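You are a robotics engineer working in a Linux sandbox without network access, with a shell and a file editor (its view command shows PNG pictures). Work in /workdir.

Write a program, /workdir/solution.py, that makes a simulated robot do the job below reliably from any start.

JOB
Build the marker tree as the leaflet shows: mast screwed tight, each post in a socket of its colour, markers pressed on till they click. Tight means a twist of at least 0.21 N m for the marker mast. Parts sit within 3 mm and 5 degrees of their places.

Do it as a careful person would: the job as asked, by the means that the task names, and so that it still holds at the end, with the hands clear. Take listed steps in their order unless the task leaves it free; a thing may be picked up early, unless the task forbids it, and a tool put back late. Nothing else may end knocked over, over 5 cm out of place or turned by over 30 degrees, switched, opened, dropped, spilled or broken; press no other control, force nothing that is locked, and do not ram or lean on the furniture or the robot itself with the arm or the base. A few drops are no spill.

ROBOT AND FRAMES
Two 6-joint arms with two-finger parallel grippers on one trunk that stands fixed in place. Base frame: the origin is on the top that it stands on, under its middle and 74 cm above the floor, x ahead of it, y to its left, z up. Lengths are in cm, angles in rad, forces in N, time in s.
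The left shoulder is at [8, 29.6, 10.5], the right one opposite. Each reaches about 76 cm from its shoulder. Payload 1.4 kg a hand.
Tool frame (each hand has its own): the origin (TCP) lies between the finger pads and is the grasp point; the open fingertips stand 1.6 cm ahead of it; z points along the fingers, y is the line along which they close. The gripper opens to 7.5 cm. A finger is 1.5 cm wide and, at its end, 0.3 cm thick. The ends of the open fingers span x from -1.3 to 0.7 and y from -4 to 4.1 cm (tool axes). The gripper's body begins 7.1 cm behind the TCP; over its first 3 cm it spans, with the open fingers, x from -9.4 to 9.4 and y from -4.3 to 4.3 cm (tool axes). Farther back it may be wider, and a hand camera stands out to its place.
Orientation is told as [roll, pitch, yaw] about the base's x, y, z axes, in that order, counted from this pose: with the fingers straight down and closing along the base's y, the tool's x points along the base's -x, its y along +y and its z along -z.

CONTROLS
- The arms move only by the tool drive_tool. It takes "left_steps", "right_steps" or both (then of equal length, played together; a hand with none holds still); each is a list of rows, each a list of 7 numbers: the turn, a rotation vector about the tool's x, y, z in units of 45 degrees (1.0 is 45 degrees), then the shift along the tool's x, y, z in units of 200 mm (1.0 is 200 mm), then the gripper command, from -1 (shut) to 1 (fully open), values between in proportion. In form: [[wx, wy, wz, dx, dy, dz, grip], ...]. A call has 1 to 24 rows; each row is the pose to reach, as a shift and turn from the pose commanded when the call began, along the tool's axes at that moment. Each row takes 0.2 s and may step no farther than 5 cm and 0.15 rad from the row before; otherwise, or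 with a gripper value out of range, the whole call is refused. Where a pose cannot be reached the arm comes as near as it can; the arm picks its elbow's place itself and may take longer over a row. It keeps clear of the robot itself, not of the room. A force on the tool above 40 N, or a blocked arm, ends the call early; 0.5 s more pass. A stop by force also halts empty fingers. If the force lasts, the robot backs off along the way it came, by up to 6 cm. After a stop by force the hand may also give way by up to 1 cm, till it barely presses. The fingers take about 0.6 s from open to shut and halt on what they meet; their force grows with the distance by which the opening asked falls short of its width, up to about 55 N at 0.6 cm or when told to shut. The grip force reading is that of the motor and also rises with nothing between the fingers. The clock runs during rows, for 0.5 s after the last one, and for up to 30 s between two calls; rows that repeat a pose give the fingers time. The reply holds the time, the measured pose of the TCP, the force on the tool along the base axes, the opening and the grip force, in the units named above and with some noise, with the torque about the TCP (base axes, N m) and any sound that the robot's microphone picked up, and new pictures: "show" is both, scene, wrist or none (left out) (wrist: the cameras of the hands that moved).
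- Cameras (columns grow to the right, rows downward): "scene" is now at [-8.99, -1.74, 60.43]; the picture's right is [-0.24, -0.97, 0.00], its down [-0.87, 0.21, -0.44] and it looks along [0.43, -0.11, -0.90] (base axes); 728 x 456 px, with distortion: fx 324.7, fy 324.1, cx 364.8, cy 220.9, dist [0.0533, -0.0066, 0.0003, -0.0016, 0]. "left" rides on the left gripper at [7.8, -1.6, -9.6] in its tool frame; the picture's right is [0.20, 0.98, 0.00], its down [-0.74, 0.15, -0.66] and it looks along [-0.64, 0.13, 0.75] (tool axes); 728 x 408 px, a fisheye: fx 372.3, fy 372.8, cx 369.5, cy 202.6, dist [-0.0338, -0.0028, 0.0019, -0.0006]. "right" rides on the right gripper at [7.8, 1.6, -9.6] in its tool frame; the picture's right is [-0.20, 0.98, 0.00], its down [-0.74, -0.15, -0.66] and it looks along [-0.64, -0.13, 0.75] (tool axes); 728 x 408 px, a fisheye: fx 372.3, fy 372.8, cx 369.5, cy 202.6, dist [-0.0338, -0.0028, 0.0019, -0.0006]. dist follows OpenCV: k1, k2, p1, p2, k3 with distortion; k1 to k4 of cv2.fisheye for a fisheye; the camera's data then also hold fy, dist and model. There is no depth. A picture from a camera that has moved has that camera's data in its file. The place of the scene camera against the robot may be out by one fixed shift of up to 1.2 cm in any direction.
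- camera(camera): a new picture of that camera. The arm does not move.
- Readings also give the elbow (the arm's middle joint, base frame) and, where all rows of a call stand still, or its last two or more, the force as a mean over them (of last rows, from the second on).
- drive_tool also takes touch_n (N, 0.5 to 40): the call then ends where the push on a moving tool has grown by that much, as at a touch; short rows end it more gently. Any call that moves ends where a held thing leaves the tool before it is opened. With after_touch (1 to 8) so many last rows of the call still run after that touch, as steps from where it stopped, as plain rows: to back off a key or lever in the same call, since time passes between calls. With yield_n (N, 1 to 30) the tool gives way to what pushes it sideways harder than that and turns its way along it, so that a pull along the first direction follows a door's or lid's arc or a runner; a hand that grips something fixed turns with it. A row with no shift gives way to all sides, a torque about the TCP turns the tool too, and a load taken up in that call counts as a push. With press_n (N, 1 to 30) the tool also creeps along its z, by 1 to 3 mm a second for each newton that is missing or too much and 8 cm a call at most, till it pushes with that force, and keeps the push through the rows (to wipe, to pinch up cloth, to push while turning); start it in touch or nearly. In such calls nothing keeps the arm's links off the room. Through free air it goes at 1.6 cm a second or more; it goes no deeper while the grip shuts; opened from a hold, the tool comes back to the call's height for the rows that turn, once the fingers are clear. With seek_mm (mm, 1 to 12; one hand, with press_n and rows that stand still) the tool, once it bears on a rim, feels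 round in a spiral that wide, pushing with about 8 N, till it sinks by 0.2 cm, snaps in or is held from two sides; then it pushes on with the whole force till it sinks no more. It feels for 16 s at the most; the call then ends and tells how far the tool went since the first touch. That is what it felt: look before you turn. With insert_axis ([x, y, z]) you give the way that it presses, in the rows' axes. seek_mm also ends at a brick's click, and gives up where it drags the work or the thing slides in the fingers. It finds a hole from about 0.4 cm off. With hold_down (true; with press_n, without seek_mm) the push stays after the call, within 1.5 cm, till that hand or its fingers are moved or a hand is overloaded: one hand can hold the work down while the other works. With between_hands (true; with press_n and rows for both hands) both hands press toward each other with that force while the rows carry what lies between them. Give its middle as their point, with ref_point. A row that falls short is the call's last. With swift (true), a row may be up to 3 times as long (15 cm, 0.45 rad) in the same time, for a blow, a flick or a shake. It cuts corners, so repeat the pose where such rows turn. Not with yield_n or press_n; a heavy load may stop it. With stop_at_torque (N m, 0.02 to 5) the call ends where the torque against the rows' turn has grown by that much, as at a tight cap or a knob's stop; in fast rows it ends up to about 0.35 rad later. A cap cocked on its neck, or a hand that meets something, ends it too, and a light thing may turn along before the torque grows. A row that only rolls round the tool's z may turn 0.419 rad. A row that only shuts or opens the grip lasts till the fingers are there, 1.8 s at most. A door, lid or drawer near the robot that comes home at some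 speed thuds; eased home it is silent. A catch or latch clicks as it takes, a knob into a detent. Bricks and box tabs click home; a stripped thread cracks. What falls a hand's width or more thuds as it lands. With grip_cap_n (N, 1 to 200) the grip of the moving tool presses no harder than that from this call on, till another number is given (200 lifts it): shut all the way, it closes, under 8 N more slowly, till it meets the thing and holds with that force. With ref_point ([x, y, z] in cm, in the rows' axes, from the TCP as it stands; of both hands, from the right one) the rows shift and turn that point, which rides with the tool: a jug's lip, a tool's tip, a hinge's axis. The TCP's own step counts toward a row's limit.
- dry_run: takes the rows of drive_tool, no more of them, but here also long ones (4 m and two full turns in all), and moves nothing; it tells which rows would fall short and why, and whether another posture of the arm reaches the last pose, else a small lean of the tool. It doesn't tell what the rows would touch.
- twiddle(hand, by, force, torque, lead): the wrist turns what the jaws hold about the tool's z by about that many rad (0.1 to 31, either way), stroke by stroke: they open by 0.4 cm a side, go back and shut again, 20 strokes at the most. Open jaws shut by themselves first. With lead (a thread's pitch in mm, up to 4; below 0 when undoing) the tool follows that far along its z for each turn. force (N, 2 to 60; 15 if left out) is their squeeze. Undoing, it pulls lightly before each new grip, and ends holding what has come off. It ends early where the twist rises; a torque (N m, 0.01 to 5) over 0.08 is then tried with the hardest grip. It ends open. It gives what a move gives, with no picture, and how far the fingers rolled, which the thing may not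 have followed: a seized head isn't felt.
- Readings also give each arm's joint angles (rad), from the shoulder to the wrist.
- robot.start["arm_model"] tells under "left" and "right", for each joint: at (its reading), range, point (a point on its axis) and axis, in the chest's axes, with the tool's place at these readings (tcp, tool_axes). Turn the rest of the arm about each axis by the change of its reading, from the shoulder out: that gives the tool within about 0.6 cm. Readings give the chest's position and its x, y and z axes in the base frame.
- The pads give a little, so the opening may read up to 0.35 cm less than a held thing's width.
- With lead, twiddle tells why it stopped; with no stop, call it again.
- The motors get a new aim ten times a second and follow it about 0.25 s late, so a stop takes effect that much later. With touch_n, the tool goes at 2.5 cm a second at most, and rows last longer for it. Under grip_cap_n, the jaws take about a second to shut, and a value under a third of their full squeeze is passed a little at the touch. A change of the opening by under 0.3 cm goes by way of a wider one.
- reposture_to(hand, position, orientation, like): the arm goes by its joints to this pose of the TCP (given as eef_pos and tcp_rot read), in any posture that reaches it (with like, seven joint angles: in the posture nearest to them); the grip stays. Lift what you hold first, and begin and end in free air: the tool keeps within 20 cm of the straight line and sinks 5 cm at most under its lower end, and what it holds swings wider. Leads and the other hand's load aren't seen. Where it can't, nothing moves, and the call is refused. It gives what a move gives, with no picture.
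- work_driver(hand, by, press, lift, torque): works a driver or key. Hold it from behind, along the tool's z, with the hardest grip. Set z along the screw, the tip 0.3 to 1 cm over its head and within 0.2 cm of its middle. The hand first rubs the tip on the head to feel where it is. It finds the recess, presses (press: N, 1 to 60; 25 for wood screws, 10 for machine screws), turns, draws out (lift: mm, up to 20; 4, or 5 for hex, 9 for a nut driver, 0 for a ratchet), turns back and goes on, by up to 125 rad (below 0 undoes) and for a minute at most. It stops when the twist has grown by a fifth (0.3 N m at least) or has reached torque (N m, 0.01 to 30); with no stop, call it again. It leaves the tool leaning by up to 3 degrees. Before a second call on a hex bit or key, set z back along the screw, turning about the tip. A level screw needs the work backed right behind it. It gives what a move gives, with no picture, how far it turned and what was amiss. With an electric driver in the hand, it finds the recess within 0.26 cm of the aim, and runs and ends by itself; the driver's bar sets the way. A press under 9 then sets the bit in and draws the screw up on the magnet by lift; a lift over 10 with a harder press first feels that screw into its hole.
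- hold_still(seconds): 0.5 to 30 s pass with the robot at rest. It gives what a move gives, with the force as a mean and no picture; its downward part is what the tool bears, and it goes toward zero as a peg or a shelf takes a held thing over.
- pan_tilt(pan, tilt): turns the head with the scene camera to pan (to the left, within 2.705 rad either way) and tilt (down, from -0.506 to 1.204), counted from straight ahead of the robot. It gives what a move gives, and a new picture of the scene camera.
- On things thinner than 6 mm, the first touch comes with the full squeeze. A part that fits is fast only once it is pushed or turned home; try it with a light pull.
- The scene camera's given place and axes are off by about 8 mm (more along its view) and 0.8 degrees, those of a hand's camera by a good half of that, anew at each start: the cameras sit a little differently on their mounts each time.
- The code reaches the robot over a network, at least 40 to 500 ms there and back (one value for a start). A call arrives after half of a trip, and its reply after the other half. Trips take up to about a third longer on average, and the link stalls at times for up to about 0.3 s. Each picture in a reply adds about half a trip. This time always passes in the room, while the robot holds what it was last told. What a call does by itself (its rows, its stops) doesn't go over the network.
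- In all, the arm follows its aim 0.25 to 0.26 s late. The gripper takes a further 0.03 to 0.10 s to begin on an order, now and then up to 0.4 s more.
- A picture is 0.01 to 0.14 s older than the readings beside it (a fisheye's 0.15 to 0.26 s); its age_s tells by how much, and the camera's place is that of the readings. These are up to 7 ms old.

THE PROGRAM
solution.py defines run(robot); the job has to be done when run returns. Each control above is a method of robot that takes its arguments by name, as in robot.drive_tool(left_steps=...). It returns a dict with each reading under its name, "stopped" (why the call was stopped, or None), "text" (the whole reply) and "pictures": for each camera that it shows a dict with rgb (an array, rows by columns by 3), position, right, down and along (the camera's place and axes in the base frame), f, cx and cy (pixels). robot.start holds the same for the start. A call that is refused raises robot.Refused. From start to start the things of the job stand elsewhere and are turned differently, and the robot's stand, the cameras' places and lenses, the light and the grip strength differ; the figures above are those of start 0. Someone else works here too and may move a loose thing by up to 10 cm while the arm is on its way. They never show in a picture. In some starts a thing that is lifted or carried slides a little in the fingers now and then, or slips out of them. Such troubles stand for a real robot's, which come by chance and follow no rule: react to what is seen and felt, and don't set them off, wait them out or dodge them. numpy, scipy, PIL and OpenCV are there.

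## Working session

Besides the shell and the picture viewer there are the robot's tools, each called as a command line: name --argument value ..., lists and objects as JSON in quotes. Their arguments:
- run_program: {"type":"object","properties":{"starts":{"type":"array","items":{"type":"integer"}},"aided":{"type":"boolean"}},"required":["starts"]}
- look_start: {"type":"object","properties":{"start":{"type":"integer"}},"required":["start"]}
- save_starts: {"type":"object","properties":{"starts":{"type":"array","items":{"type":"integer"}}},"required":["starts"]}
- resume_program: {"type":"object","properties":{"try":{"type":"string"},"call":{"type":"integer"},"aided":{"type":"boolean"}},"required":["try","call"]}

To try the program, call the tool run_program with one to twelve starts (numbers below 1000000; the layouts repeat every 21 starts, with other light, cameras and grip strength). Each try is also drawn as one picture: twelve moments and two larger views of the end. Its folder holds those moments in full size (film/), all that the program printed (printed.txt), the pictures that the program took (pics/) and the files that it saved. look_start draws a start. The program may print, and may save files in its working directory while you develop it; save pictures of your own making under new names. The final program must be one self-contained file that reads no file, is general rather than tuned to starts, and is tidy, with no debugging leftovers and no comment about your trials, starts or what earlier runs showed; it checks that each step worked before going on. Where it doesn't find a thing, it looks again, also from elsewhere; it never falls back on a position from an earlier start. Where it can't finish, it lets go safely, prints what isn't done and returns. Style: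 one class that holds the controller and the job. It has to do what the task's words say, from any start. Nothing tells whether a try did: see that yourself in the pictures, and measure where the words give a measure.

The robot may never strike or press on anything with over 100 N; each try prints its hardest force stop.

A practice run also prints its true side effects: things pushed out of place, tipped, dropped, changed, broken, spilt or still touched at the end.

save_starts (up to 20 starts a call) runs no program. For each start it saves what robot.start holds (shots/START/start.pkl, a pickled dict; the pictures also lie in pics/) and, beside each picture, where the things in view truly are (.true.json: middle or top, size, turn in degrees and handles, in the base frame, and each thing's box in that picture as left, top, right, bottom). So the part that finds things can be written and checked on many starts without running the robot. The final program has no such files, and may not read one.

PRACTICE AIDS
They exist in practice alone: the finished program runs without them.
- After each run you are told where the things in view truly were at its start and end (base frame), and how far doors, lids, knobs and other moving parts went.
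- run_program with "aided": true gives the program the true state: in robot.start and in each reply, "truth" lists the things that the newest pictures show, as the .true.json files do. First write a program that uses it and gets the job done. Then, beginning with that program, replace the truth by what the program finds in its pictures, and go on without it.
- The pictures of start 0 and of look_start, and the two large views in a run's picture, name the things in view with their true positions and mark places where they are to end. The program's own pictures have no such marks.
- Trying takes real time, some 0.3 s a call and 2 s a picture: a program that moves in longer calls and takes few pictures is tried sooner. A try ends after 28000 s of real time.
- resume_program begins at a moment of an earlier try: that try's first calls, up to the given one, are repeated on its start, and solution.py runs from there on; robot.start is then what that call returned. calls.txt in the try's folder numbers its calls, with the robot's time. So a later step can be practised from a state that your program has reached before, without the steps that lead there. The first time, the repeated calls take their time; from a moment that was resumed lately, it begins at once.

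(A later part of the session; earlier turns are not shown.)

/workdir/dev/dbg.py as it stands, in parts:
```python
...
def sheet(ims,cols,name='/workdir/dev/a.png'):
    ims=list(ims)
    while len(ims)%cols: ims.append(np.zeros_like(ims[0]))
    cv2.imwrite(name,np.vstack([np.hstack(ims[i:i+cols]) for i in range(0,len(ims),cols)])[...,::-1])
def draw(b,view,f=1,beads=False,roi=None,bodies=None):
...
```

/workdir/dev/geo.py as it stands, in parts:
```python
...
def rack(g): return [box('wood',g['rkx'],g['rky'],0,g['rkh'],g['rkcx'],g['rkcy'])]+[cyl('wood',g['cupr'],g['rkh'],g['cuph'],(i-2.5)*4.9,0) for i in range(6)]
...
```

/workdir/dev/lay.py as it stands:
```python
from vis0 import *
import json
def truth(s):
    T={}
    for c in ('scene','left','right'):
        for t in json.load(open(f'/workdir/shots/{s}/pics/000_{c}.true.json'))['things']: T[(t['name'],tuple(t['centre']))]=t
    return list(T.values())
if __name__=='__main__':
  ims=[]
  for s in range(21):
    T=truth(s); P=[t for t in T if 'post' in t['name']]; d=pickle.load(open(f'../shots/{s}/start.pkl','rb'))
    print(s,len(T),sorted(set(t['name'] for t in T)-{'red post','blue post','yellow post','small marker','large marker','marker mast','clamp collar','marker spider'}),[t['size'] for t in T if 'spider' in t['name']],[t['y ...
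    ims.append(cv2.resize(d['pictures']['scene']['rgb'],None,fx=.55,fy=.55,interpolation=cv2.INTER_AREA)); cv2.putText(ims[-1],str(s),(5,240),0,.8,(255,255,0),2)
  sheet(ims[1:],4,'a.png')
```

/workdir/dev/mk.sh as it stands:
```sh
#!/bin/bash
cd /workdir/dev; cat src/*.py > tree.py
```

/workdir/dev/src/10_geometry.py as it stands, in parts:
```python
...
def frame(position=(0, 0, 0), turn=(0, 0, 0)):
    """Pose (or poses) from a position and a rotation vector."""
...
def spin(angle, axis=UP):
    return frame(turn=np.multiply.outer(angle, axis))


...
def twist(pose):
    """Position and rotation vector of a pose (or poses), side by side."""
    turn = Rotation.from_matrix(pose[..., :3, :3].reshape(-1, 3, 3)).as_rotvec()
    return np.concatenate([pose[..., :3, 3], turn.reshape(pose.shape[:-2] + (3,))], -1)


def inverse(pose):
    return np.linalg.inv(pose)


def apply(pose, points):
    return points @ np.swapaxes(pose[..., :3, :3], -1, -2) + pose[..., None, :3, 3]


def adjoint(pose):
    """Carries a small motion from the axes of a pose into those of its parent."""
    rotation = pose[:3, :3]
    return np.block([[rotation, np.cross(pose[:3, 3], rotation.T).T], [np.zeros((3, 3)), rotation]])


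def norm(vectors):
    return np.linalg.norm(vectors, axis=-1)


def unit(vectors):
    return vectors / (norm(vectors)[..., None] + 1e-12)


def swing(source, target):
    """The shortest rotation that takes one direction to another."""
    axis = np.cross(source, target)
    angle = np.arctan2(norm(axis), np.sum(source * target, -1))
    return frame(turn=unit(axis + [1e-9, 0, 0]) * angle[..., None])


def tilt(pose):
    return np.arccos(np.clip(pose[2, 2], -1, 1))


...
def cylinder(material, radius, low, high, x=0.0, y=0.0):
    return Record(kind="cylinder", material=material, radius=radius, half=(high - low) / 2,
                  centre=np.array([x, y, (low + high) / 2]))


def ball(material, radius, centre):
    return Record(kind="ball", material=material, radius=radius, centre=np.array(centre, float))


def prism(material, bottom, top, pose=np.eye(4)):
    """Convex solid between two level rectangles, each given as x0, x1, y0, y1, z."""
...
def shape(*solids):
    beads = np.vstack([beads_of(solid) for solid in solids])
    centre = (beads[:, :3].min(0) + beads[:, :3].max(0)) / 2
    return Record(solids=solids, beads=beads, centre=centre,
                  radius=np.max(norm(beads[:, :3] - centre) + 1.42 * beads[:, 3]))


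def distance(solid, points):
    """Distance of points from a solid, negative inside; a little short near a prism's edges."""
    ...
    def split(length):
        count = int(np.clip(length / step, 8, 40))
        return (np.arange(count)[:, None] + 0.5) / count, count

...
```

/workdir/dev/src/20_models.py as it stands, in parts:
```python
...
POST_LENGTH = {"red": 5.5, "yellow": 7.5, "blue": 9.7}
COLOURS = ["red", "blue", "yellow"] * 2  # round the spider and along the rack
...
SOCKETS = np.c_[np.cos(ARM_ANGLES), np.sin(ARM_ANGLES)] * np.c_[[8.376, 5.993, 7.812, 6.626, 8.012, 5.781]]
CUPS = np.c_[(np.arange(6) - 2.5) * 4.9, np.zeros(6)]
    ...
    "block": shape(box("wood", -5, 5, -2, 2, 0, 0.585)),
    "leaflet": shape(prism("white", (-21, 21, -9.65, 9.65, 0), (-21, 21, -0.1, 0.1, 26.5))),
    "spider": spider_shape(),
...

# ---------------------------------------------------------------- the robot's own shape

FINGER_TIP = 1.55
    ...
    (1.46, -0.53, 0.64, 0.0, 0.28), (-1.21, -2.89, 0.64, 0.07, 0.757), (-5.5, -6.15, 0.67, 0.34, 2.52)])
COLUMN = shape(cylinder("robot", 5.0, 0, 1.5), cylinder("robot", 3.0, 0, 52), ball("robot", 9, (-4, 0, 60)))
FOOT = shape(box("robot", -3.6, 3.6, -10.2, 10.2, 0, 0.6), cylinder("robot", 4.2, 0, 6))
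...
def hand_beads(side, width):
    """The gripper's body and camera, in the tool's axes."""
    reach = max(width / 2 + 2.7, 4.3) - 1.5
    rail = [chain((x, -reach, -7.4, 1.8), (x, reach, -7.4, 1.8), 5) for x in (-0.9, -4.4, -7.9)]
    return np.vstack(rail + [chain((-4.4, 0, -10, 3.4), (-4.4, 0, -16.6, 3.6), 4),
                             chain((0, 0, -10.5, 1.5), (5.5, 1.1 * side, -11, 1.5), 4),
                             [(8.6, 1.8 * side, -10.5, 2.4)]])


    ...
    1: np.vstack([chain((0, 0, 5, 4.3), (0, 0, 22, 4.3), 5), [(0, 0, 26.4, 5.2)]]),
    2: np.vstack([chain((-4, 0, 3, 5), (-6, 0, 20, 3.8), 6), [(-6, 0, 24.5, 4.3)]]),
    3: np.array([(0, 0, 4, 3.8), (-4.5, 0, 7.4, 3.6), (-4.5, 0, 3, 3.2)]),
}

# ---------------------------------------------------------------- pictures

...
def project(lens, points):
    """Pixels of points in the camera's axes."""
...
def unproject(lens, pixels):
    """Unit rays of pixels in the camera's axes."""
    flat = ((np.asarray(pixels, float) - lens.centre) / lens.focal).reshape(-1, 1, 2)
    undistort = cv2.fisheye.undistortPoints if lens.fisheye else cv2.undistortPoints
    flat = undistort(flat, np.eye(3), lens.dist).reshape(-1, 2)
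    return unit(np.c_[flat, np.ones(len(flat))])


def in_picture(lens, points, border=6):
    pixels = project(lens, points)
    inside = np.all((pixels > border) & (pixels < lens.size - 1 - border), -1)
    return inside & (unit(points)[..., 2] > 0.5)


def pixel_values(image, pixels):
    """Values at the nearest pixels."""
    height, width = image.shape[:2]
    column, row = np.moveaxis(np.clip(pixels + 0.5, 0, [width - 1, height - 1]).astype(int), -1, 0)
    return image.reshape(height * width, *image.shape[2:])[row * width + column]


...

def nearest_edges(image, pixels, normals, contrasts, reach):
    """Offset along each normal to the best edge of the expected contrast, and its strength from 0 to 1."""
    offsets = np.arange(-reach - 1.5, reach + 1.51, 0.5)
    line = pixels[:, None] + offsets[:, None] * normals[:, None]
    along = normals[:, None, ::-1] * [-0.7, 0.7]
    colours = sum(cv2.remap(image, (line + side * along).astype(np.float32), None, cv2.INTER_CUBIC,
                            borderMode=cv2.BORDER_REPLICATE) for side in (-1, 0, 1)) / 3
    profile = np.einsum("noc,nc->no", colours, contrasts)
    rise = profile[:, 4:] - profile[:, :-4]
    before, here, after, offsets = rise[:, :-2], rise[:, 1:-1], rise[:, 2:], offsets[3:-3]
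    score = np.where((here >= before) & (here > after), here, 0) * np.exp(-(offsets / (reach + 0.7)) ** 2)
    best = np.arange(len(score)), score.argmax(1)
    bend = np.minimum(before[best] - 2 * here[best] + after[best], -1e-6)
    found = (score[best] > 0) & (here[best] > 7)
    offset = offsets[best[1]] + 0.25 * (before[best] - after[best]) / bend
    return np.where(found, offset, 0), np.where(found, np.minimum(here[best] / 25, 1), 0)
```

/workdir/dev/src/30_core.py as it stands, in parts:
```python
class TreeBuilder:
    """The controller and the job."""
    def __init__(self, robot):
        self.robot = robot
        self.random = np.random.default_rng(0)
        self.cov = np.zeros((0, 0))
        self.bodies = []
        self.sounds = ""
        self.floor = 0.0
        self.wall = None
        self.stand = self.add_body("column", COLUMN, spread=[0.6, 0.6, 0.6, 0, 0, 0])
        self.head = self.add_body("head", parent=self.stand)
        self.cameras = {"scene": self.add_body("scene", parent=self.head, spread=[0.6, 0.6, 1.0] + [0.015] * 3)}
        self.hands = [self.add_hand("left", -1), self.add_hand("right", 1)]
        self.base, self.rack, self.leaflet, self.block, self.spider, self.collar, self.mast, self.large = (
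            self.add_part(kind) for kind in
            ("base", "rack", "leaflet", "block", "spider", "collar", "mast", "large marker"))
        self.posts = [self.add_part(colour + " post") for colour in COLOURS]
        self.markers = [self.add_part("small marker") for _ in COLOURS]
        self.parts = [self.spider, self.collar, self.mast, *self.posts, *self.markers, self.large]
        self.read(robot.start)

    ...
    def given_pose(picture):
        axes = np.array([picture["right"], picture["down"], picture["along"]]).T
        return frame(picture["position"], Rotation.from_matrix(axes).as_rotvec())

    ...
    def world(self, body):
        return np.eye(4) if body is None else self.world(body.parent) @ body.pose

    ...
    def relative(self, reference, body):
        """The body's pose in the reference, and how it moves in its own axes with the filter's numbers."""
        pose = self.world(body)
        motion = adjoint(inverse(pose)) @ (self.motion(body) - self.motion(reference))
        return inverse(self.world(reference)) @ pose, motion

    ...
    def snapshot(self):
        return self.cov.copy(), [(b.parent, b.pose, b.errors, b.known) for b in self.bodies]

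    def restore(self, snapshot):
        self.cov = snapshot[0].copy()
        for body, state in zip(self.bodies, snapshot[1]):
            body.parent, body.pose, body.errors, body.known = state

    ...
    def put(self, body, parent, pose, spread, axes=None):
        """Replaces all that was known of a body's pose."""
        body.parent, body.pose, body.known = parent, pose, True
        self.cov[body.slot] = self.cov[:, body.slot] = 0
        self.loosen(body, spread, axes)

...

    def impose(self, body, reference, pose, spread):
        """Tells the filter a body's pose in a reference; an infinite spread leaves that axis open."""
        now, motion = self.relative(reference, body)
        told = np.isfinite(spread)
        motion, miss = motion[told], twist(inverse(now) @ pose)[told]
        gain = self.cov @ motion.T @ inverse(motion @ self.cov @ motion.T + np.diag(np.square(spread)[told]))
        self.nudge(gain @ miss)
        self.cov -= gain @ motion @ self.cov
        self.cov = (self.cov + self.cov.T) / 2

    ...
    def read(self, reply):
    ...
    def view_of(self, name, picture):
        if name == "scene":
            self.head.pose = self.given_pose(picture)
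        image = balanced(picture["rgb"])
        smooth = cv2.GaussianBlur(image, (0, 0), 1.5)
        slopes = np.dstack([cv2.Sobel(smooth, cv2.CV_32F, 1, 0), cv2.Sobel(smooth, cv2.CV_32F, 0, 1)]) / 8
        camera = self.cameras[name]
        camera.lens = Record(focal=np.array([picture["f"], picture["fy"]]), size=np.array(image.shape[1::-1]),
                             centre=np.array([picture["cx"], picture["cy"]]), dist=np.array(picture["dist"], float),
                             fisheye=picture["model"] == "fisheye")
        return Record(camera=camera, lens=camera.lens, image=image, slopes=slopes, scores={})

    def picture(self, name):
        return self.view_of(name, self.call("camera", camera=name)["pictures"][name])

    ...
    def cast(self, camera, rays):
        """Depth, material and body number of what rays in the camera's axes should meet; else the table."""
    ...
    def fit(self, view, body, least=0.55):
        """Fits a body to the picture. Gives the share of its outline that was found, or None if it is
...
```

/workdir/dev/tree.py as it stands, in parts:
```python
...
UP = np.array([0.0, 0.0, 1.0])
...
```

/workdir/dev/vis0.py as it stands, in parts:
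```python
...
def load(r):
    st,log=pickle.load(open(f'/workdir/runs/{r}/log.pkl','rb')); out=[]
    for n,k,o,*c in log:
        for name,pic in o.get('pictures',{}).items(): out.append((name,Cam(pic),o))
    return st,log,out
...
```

View /workdir/dev/a.png

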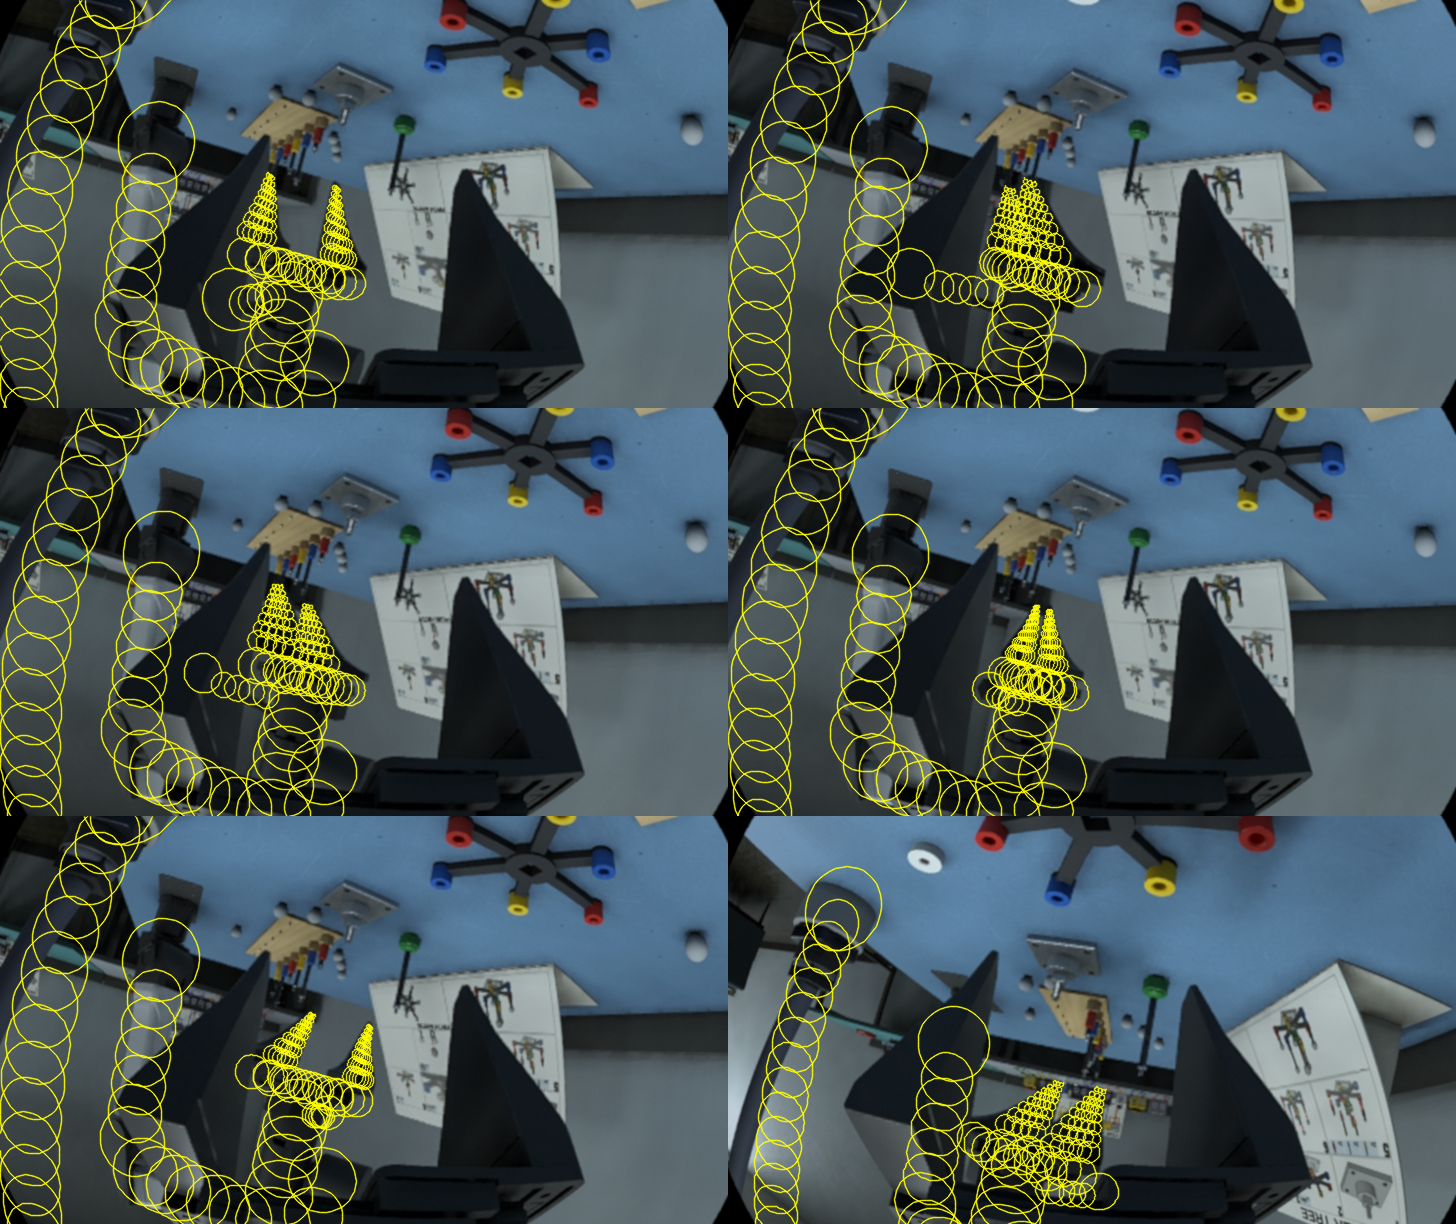

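View /workdir/runs/007_start1/film.png

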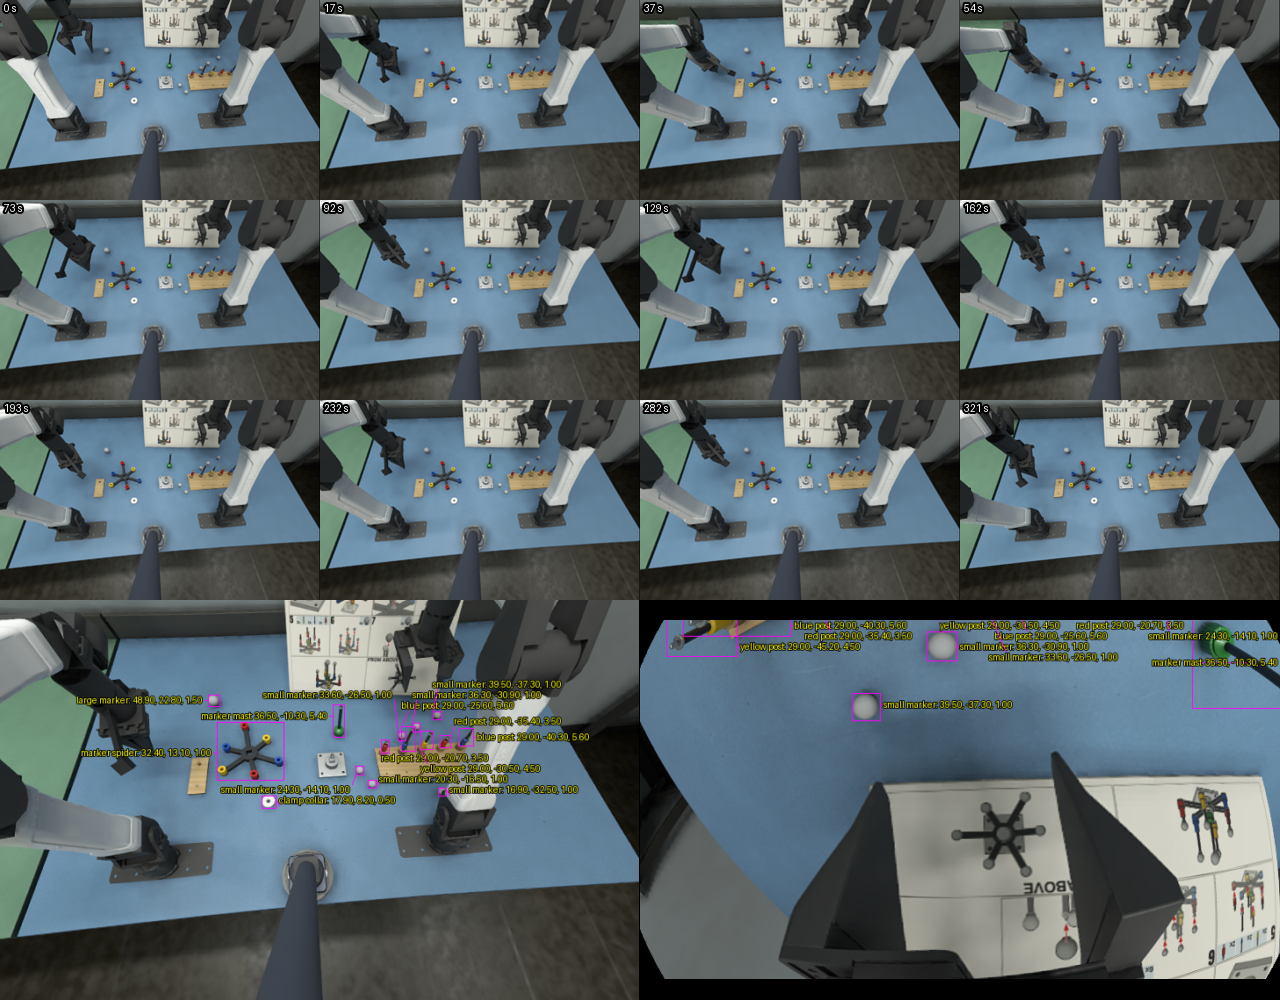

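```bash
cd /workdir/dev; python - <<'E'
import pickle,numpy as np
A=[];B=[]
for s in range(21):
    d=pickle.load(open(f'../shots/{s}/start.pkl','rb')); p=d['pictures']['scene']; R=np.array([p['right'],p['down'],p['along']]).T
    A.append(np.c_[np.eye(3),R]); B.append(p['position'])
x=np.linalg.lstsq(np.vstack(A),np.concatenate(B),rcond=None)[0]; print(x.round(1),np.std(np.vstack(A)@x-np.concatenate(B)),list(d.keys()),d.get('text','')[-300:])
import re
s=open('src/20_models.py').read()
s=s.replace('''COLUMN = shape(cylinder("robot", 5.0, 0, 1.5), cylinder("robot", 3.0, 0, 52), ball("robot", 9, (-4, 0, 60)))''',
'''COLUMN = shape(cylinder("robot", 5.2, 0, 1.6), cylinder("robot", 3.8, 0, 9),
               prism("robot", (-2.5, 2.5, -2.5, 2.5, 6), (-18, -13, -2.5, 2.5, 54)))''')
s=s.replace('(-21, 21, -0.1, 0.1, 26.5)','(-21, 21, 3.6, 3.9, 26.5)')
s=s.replace('[(-6, 0, 24.5, 4.3)]]),','[(-6, 0, 24.5, 4.3), (-6, 0, -1.5, 4.5)]]),')
s=s.replace('(-4.5, 0, 7.4, 3.6), (-4.5, 0, 3, 3.2)]','(-4.2, 0, 7.4, 3.4), (-6.8, 0, 7.2, 3.4), (-4.5, 0, 3, 3.2)]')
s=s.replace('for x in (-0.9, -4.4, -7.9)]','for x in (-0.9, -3.4, -5.9, -8.3)]')
s=s.replace('''# ---------------------------------------------------------------- the robot's own shape
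''','''
def ring(radius, height, count=12):
    return spin(np.arange(count) * 2 * np.pi / count)[:, :3, 0] * radius + height * UP


def grid(xs, ys, zs):
    return np.stack(np.meshgrid(xs, ys, zs, indexing="ij"), -1).reshape(-1, 3).astype(float)


def border(x0, x1, y0, y1):
    return np.vstack([grid(np.linspace(x0, x1, 6), (y0, y1), 0), grid((x0, x1), np.linspace(y0, y1, 5)[1:-1], 0)])


def coloured(places, heights):
    return {colour: np.array([(*place, z) for place, own in zip(places, COLOURS) if own == colour for z in heights])
            for colour in POST_LENGTH}


PROBES = {  # points of each thing by the hue that a picture shows there; a search starts from the first hue
    "base": {"pale": grid((-3, -1.5, 0, 1.5, 3), (-3, -1.5, 0, 1.5, 3), 0.78), "table": border(-4.6, 4.6, -4.6, 4.6)},
    "rack": {**coloured(CUPS, (3.0, 3.8)), "wood": grid(np.linspace(-13, 13, 9), (-7, -5, -3), 0.585)},
    "block": {"wood": grid((-4.4, -2, 0, 2, 4.4), (-1.4, 0, 1.4), 0.585), "table": border(-6, 6, -3, 3)},
    "leaflet": {"pale": np.array([(x, 0.506 * z - 9.65, z) for x in np.linspace(-20, 20, 11) for z in (0.7, 2, 6, 14)]),
                "table": np.vstack([grid(np.linspace(-22, 22, 12), (-11, -13), 0), grid((-22.5, 22.5), (-10, -9), 0)])},
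    "spider": {**coloured(SOCKETS, (1.0, 1.6)), "black": np.c_[np.vstack([SOCKETS * 0.4, SOCKETS * 0.6]), np.full(12, 0.6)]},
    "collar": {"pale": ring(1.05, 0.8), "not pale": ring(2.3, 0.4)},
    "mast": {"green": ring(0.9, 1.1), "black": grid(0, 0, np.linspace(4, 9, 6))},
    **{colour + " post": {colour: grid(0, 0, (1.9, 2.3, 2.7, 3.1)), "not table": grid(0, 0, np.linspace(0.4, length - 0.8, 9))}
       for colour, length in POST_LENGTH.items()},
    "small marker": {"pale": np.vstack([ring(0.45, 1.3, 6), ring(0, 1.1, 1)]), "not pale": ring(1.75, 1.075)},
    "large marker": {"pale": np.vstack([ring(0.95, 1.8, 8), ring(0, 1.6, 1)]), "not pale": ring(2.4, 1.556)},
}
LYING = {"mast": frame((0, 0, 1.5), (0, np.radians(96), 0)),
         **{colour + " post": frame((0, 0, 0.63), (0, np.radians(90.5), 0)) for colour in POST_LENGTH}}

# ---------------------------------------------------------------- the robot's own shape
''')
s=s.replace('''def nearest_edges(''','''def hues(image):
    """Masks of the hues by which things are looked for."""
    red, green, blue = cv2.split(cv2.GaussianBlur(image, (0, 0), 0.6))
    total = red + green + blue + 15
    warm, leafy = (red - blue) / total, (green - (red + blue) / 2) / total
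    dark = total < 225
    masks = {"red": (leafy < -0.08) & (warm > 0.12), "yellow": (warm > 0.22) & (leafy > 0.065),
             "blue": (warm < -0.27) & (leafy < -0.025), "green": (leafy > 0.12) & (warm < 0.12),
             "wood": (abs(warm - 0.21) < 0.13) & (abs(leafy - 0.025) < 0.05),
             "pale": (abs(warm) < 0.1) & (abs(leafy) < 0.05) & ~dark, "black": (total < 275) & (abs(warm) < 0.16),
             "table": (abs(warm + 0.2) < 0.09) & (abs(leafy) < 0.04) & (total > 140)}
    return {**masks, "not pale": ~masks["pale"], "not table": ~masks["table"]}


def nearest_edges(''')
open('src/20_models.py','w').write(s)
s=open('src/30_core.py').read()
s=s.replace('''    def impose(self, body, reference, pose, spread):
        """Tells the filter a body's pose in a reference; an infinite spread leaves that axis open."""
        now, motion = self.relative(reference, body)
        told = np.isfinite(spread)
        motion, miss = motion[told], twist(inverse(now) @ pose)[told]
''','''    def impose(self, body, reference, spread, pose=None, axes=None):
        """Tells the filter that a body has this pose in a reference, or else the one it seems to have.
        The spread is in the axes of a world pose or else in its own; an infinite one leaves that axis open."""
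        now, motion = self.relative(reference, body)
        told = np.isfinite(spread)
        carry = (np.eye(6) if axes is None else adjoint(inverse(axes) @ self.world(body)))[told]
        motion, miss = carry @ motion, carry @ twist(inverse(now) @ (now if pose is None else pose))
''')
s=s.replace('''        self.wall = None
''','''        self.wall = None
        self.cells = grid(np.arange(-40, 100, 2), np.arange(-90, 91, 2), 0)
        self.on_table = np.zeros(len(self.cells), bool)
        self.unseen = np.ones(len(self.cells))
''')
s=s.replace("slopes=slopes, scores={})","slopes=slopes, hues=hues(image), scores={})")
open('src/30_core.py','w').write(s)
E
cat > src/40_find.py <<'E'
    # ------------------------------------------------------------ finding things

    def see(self, view, wanted=()):
        """Fits all known things to a picture and looks in it for those of the wanted that aren't known."""
        if view.camera.parent in self.hands:
            self.fit(view, view.camera.parent.fingers, 0.7)
        for body in (self.base, self.rack, self.spider, self.mast, self.collar, *self.posts, self.large, *self.markers):
            if body.known:
                self.fit(view, body, 0.6)
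        for body in wanted:
            if not body.known and (self.rack.known or body not in self.posts):
                self.find(view, body)
        return view

    def shown(self, view, body, least=0.6):
        return view.scores.get(body.number, 0) >= least

    def table_outline(self):
        return cv2.convexHull(self.cells[self.on_table, :2].astype(np.float32))[:, 0]

    def inside_table(self, points):
        """How far points lie inside the part of the table that has been seen."""
        corners = self.table_outline()
        inward = unit(np.roll(corners, -1, 0) - corners)[:, ::-1] * [-1, 1]
        return np.min(points[..., :2] @ inward.T - np.sum(corners * inward, 1), -1)

    def note_table(self, view):
        """Notes which cells show table and which have now been looked at."""
        points = apply(inverse(self.world(view.camera)), self.cells)
        chosen = np.flatnonzero(in_picture(view.lens, points) & (norm(points) < 3 * self.world(view.camera)[2, 3]))
        points = points[chosen]
        clear = self.cast(view.camera, unit(points))[0] > norm(points) - 3
        plain = cv2.erode(view.hues["table"].astype(np.uint8), np.ones((5, 5)))
        _, labels, stats, _ = cv2.connectedComponentsWithStats(plain)
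        wide = (stats[:, cv2.CC_STAT_AREA] > 3000)[labels] & (plain > 0)
        self.on_table[chosen[clear & pixel_values(wide, project(view.lens, points))]] = True
        self.unseen[chosen[clear]] *= 1 - self.chance(norm(points[clear]))

    @staticmethod
    def chance(distances):
        """How likely a small thing is to be noticed from so far."""
        return np.clip(1.05 - distances / 200, 0, 0.9)

    def ground(self, points):
        """Height of what a thing at these places stands on."""
        height = np.zeros(points.shape[:-1])
        for board in (self.rack, self.block):
            if board.known:
                local = apply(inverse(self.world(board)), points * [1, 1, 0] + 0.3 * UP)
                height[distance(board.shape.solids[0], local).reshape(height.shape) < 0] = 0.585
        return height

    def taken_pixels(self, view):
        """Where the picture shows the robot or a thing that is accounted for."""
        width, height = view.lens.size
        pixels = grid(np.arange(1, height, 3), np.arange(1, width, 3), 0)[:, 1::-1]
        _, material, owner = self.cast(view.camera, unproject(view.lens, pixels))
        doubtful = [part.number for part in self.parts if part.known and view.scores.get(part.number, 1) < 0.4]
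        taken = (material > 0) & ~np.isin(owner, [self.rack.number, self.block.number, *doubtful])
        taken = taken.reshape(len(range(1, height, 3)), -1).astype(np.uint8)
        return cv2.resize(taken, (width, height), interpolation=cv2.INTER_NEAREST) > 0

    def likeness(self, view, taken, name, poses):
        """How well the hues of the picture agree with a thing at each pose."""
        seen, shares = inverse(self.world(view.camera)) @ poses, []
        for hue, points in PROBES[name].items():
            points = apply(seen, points)
            pixels = project(view.lens, points)
            hidden = pixel_values(taken, pixels) | ~in_picture(view.lens, points, 1)
            shares.append(np.where(hidden, 0.5, pixel_values(view.hues[hue], pixels)).mean(1))
        return np.prod(np.array(shares) + 0.02, 0) ** (1 / len(shares))

    def guesses(self, view, body):
        """Poses at which the hues suggest a thing, best first."""
        taken, camera = self.taken_pixels(view), self.world(view.camera)
        hue, anchors = next(iter(PROBES[body.name].items()))
        pixels = np.argwhere(view.hues[hue] & ~taken)[:, ::-1]
        if len(pixels) < 3:
            return []
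        rays = unproject(view.lens, pixels) @ camera[:3, :3].T
        rays = rays[rays[:, 2] < -0.3]
        rays = rays[self.inside_table(camera[:3, 3] - rays * camera[2, 3] / rays[:, 2:]) > -15]
        if len(rays) < 3:
            return []
        count = min(150 * len(rays), 15000)
        rests = [LYING[body.name]] if body in self.posts else [np.eye(4), LYING.get(body.name, np.eye(4))]
        poses = spin(self.random.uniform(-np.pi, np.pi, count)) @ self.random.choice(rests, count)
        rays, anchors = self.random.choice(rays, count), apply(poses, self.random.choice(anchors, count)[:, None])[:, 0]
        places = camera[:3, 3] - anchors + rays * (anchors[:, 2:] - camera[2, 3]) / rays[:, 2:]
        if body in self.parts:
            places += rays * self.ground(places + anchors)[:, None] / rays[:, 2:]
        poses = frame(places) @ poses
        scores = self.likeness(view, taken, body.name, poses) * (self.inside_table(places) > -3)
        found, size = [], body.shape.radius
        while len(found) < 8 and scores.max() > 0.5:
            best = poses[scores.argmax()]
            scores[norm(poses[:, :2, 3] - best[:2, 3]) < min(1.3 * size, 4)] = 0
            for step in (0.2, 0.1, 0.05, 0.03):
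                jitter = self.random.normal(size=(200, 3)) * step * [size / 2, size / 2, 1]
                jitter[0] = 0
                trials = frame(best[:3, 3] + jitter * [1, 1, 0], jitter * UP) @ frame(-best[:3, 3]) @ best
                merits = self.likeness(view, taken, body.name, trials)
                good = trials[merits > merits.max() - 0.02]
                best = good[norm(good[:, :3] - good[:, :3].mean(0)).sum(1).argmin()]
            found.append((merits.max(), best))
        return [pose for merit, pose in sorted(found, key=lambda pair: -pair[0]) if merit > 0.68]

    def lay(self, body, pose, doubt, turn_doubt):
        """Assumes that a thing rests at about this pose."""
        lying = tilt(pose) > 0.5
        turning = lying or body not in self.parts or body is self.spider
        slant = 0.04 if lying else 0.003 if body in self.parts else 0
        spread = [doubt, doubt, 0.1 if lying else 0.015, slant, slant, turn_doubt * turning]
        self.put(body, None, pose, spread, frame(pose[:3, 3]))

    def try_pose(self, view, body, pose):
        """Fits a thing from a guess that was made in this picture."""
        self.lay(body, pose, 6, 0.5)
        sight = pose[:3, 3] - self.world(view.camera)[:3, 3]
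        doubt = 0.003 * norm(sight) + 0.04 * body.shape.radius
        self.impose(body, view.camera, [doubt, doubt] + [np.inf] * 4, axes=frame(pose[:3, 3]) @ swing(UP, unit(sight)))
        self.impose(body, view.camera, [np.inf] * 5 + [0.06], axes=frame(pose[:3, 3]))
        return self.fit(view, body, 0.4 if body is self.leaflet else 0.6) or 0

    def find(self, view, body):
        """Looks for a thing anywhere in a picture."""
        before, best = self.snapshot(), (0, None)
        for pose in self.guesses(view, body):
            score = self.try_pose(view, body, pose)
            if score >= (0.4 if body is self.leaflet else 0.6) and score > best[0] + 0.05 and self.plausible(view, body):
                best = score, self.snapshot()
            self.restore(before)
        view.scores[body.number] = best[0]
        if best[1] is None:
            return False
        self.restore(best[1])
        if body is self.rack:
            for post, cup in zip(self.posts, CUPS):
                self.put(post, self.rack, frame((*cup, 0.7)), [0.03, 0.03, 0.02, 0.015, 0.015, 0])
        return True

    def plausible(self, view, body):
        """Tells apart the pale round things, whose outlines are much alike from afar."""
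        centre = apply(self.world(body), body.shape.centre)[0]
        for other in self.parts:
            if other.known and other is not body and other.name == body.name and self.shown(view, other):
                if norm(apply(self.world(other), other.shape.centre)[0] - centre) < 1.2:
                    return False
        if body not in (self.collar, self.large, *self.markers):
            return True
        seen = self.relative(view.camera, body)[0]
        inner, outer = (pixel_values(view.image, project(view.lens, apply(seen, points))).sum(1)
                        for points in PROBES[body.name].values())
        view.ratio = np.median(inner) / np.median(outer)
        return True

E
./mk.sh; cat > t3.py <<'E'
from dbg import *
from lay import truth
ims=[]
for s in [int(x) for x in sys.argv[1:]] or range(21):
    st=pickle.load(open(f'../shots/{s}/start.pkl','rb')); b=TreeBuilder(Record(start=st)); t=time.time()
    v=b.view_of('scene',st['pictures']['scene']); b.note_table(v); T=truth(s); out=[]
    for body in [b.leaflet,b.rack,b.base,b.block,b.spider,b.mast,b.collar,b.large]+b.markers:
        v.ratio=0
        ok=b.find(v,body); p=b.world(body)[:3,3]
        c=[np.hypot(*(p[:2]-x['centre'][:2])) for x in T if body.name in x['name']]
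        out.append(f"{body.name[:3]}:"+(f"{v.scores[body.number]:.2f}"[1:]+('!' if c and min(c)>3 else '')+(f'/{v.ratio:.1f}' if v.ratio else '') if ok else '--'))
    print(s,' '.join(out),f'{time.time()-t:.1f}s'); ims.append(draw(b,v,1,len(sys.argv)>1 and False))
sheet(ims[:6],2)
E
rm -f a.png; OMP_NUM_THREADS=1 python t3.py
```

```text
[-16.    0.   69.4   0.   -2.5  11.2] 0.0036670785788885 ['stopped', 'text', 'time_s', 'left_eef_pos', 'left_tcp_rot', 'left_force', 'left_torque', 'left_gripper_width', 'left_grasp_force', 'left_joint angles', 'left_elbow', 'right_eef_pos', 'right_tcp_rot', 'right_force', 'right_torque', 'right_gripper_width', 'right_grasp_force', 'right_joint angles', 'right_elbow', 'chest position', 'chest axes', 'head pan, tilt', 'pictures', 'arm_model'] .01, -0.03, -0.01]
right_gripper_width: 7.52
right_grasp_force: 0.1
right_joint angles: [0.209, 0.45, 0.0, 1.292, 1.421, 1.564, 0.208]
right_elbow: [19.12, -27.19, 34.41]
chest position: [0.01, 0.01, 10.49]
chest axes: [[1.0, 0.0, 0.0], [0.0, 1.0, 0.0], [0.0, 0.0, 1.0]]
head pan, tilt: [0.195, 1.08]
0 lea:.75 rac:.88 bas:.00 blo:.00 spi:.99 mas:-- col:.72/1.8 lar:.00/1.3 sma:.00/1.5 sma:.00/1.3 sma:.00/1.3 sma:.00/1.3 sma:.00/1.4 sma:.87/1.5 4.6s
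1 lea:.00 rac:.93 bas:.00 blo:.00 spi:.00 mas:-- col:.70/1.7 lar:.00/1.5 sma:.00/1.4 sma:.00/1.3 sma:.00/1.5 sma:.00/1.4 sma:.00/1.3 sma:.67!/0.6 4.5s
2 lea:.82 rac:.85 bas:.00 blo:.00 spi:.99 mas:-- col:.00/1.6 lar:.00/1.3 sma:.00/1.3 sma:.00/1.3 sma:.00/1.3 sma:.00/1.3 sma:.00/1.3 sma:.74!/0.7 4.5s
3 lea:.82 rac:-- bas:.00 blo:.63 spi:.99 mas:-- col:.80/1.5 lar:-- sma:.00/1.2 sma:.00/1.3 sma:.00/1.3 sma:.94/1.4 sma:-- sma:-- 4.1s
4 lea:.92 rac:.88 bas:.88 blo:-- spi:.99 mas:-- col:.00/1.4 lar:-- sma:.00/1.3 sma:.00/1.2 sma:.00/1.3 sma:.93/1.3 sma:-- sma:-- 4.2s
5 lea:.00 rac:.94 bas:.93 blo:.00 spi:.00 mas:-- col:.83/1.8 lar:.83/1.3 sma:.00/1.5 sma:.00/1.3 sma:.00/1.3 sma:.00/1.4 sma:.68!/0.7 sma:-- 4.4s
6 lea:.85 rac:-- bas:.00 blo:-- spi:.93 mas:-- col:.72/1.6 lar:.88/1.3 sma:.00/1.3 sma:.00/1.4 sma:.86/1.2 sma:.85/1.4 sma:.94/1.3 sma:-- 4.3s
7 lea:.97 rac:.88 bas:.97 blo:.99 spi:.99 mas:-- col:.86/2.0 lar:.00/1.2 sma:.00/1.3 sma:.00/1.3 sma:.00/1.3 sma:.00/1.5 sma:-- sma:-- 4.4s
8 lea:.85 rac:.92 bas:.95 blo:-- spi:.99 mas:-- col:.74/1.6 lar:.93/1.3 sma:.00/1.3 sma:.00/1.3 sma:.00/1.3 sma:.00/1.4 sma:.00/1.5 sma:.87/1.4 4.6s
9 lea:.98 rac:.87 bas:.00 blo:.00 spi:.00 mas:.61 col:.73/1.9 lar:.95/1.3 sma:.00/1.2 sma:.00/1.3 sma:.00/1.4 sma:.00/1.3 sma:.00/1.4 sma:.66!/1.4 4.5s
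10 lea:.98 rac:.91 bas:.00 blo:-- spi:.00 mas:-- col:-- lar:-- sma:.00/1.3 sma:.00/1.5 sma:.94/1.3 sma:.00/1.4 sma:.00/1.4 sma:.89/1.3 4.2s
11 lea:.74 rac:.94 bas:.83 blo:.83 spi:.95 mas:-- col:.76/1.7 lar:.00/1.2 sma:.00/1.3 sma:.00/1.3 sma:.00/1.2 sma:.00/1.3 sma:.00/1.3 sma:.00/1.3 4.4s
12 lea:.00 rac:-- bas:.98 blo:-- spi:.97 mas:-- col:.65/1.5 lar:.95/1.2 sma:.93/1.2 sma:.00/1.2 sma:.00/1.2 sma:.94/1.3 sma:.89/1.3 sma:.88/1.4 4.0s
13 lea:.90 rac:.89 bas:.97 blo:.83 spi:.94 mas:-- col:.70/1.7 lar:.89/1.3 sma:.00/1.3 sma:.00/1.4 sma:.00/1.3 sma:.00/1.3 sma:.00/1.3 sma:.00/1.4 4.6s
14 lea:.67 rac:.86 bas:.00 blo:-- spi:.00 mas:-- col:-- lar:.00/1.2 sma:.00/1.3 sma:.00/1.3 sma:.00/1.3 sma:.00/1.2 sma:.00/1.3 sma:.68/1.5 4.3s
15 lea:.82 rac:-- bas:.99 blo:.70 spi:.00 mas:-- col:.68/1.9 lar:-- sma:.00/1.1 sma:.00/1.4 sma:.00/1.2 sma:.00/1.3 sma:.00/1.3 sma:-- 4.2s
16 lea:.69! rac:.67 bas:-- blo:.89 spi:.66 mas:.95 col:.89/1.7 lar:-- sma:.93/1.3 sma:.68!/1.4 sma:-- sma:.73/1.4 sma:-- sma:-- 4.5s
17 lea:.81 rac:-- bas:.96 blo:-- spi:.89 mas:-- col:.75/1.5 lar:.00/1.2 sma:.00/1.3 sma:.00/1.3 sma:.00/1.3 sma:.00/1.1 sma:.93/1.3 sma:-- 4.1s
18 lea:.00 rac:.87 bas:.00 blo:.00 spi:.00 mas:.95 col:.72/1.6 lar:.00/1.4 sma:.00/1.4 sma:.00/1.3 sma:.00/1.4 sma:.00/1.3 sma:.00/1.3 sma:-- 4.5s
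19 lea:.00 rac:.84 bas:.00 blo:.00 spi:.99 mas:.82 col:.70/1.6 lar:.83/1.2 sma:.00/1.3 sma:.00/1.4 sma:.00/1.3 sma:.72!/0.7 sma:-- sma:-- 4.5s
20 lea:.85 rac:.94 bas:.00 blo:-- spi:.00 mas:-- col:.82/1.6 lar:.00/1.3 sma:.00/1.3 sma:.00/1.2 sma:.00/1.3 sma:.94/1.3 sma:.88/1.3 sma:-- 4.6s
```

```bash
cd /workdir/dev; ls src; wc -l src/*; ls -la a.png
```

```text
10_geometry.py
20_models.py
30_core.py
40_find.py
  264 src/10_geometry.py
  230 src/20_models.py
  334 src/30_core.py
  156 src/40_find.py
  984 total
-rw-r--r-- 1 agent agent 2599593 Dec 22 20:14 a.png
```

View /workdir/dev/a.png

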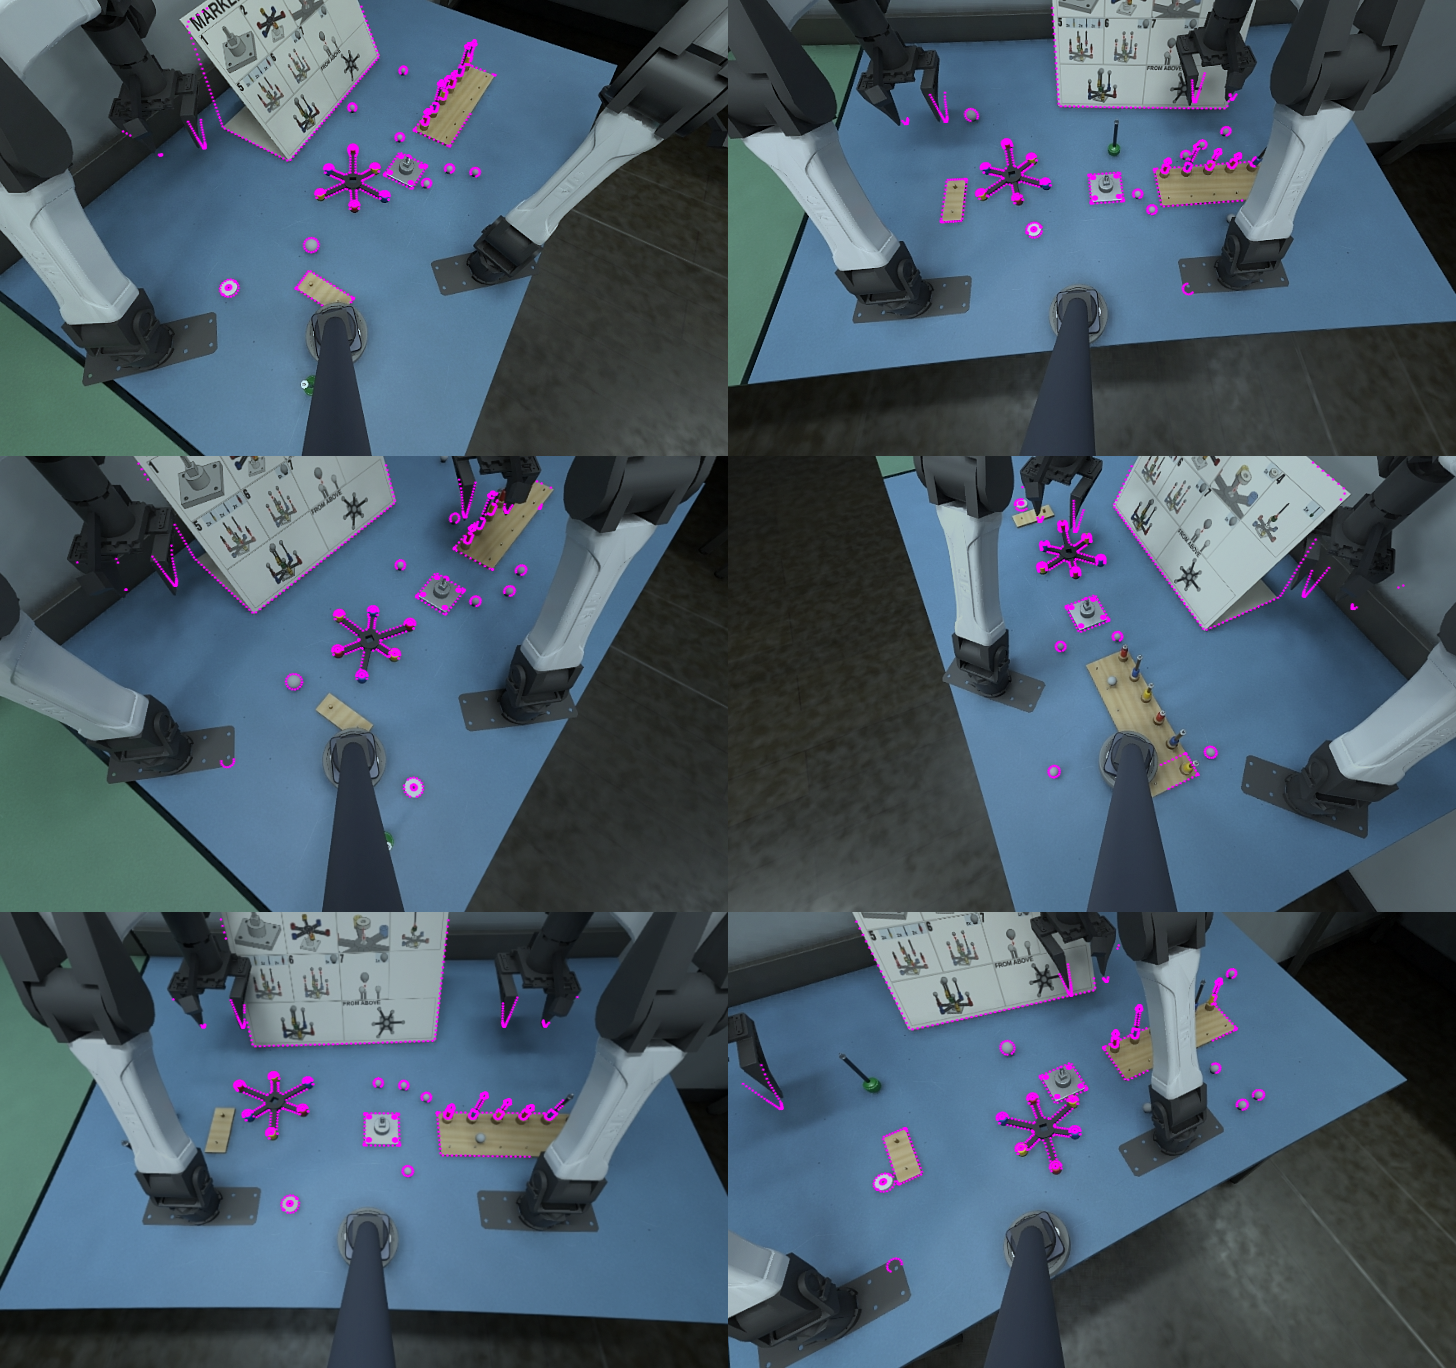

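```bash
cd /workdir/dev; cat > t4.py <<'E'
from dbg import *
from lay import truth
PAL=dict(table=(0,60,90),black=(0,0,0),pale=(255,255,255),wood=(160,110,50),red=(255,0,0),yellow=(255,255,0),blue=(0,80,255),green=(0,255,0))
def hueim(v):
    im=np.full(v.image.shape,(120,0,120),np.uint8)
    for k,c in PAL.items(): im[v.hues[k]]=c
    return im
if __name__=='__main__':
  A=[];B=[]
  for s,name,k in ((1,'mast',0),(5,'mast',0),(7,'mast',0),(3,'blue post',0),(6,'blue post',0),(17,'blue post',0),(12,'blue post',0),(13,'mast',0)):
    st=pickle.load(open(f'../shots/{s}/start.pkl','rb')); b=TreeBuilder(Record(start=st)); v=b.view_of('scene',st['pictures']['scene'])
    t=[x for x in truth(s) if name in x['name']][k]; u,w=project(v.lens,apply(inverse(b.world(v.camera)),np.array(t['centre'])))[0].astype(int); w=np.clip(w,30,420)
    for L,im in ((A,v.image.clip(0,255).astype(np.uint8)),(B,hueim(v))): L.append(cv2.resize(im[w-30:w+30,u-30:u+30],None,fx=5,fy=5,interpolation=cv2.INTER_NEAREST))
  sheet(A[:4]+B[:4]+A[4:]+B[4:],4)
E
rm -f a.png; OMP_NUM_THREADS=1 python t4.py
```

```text
(no output)
```

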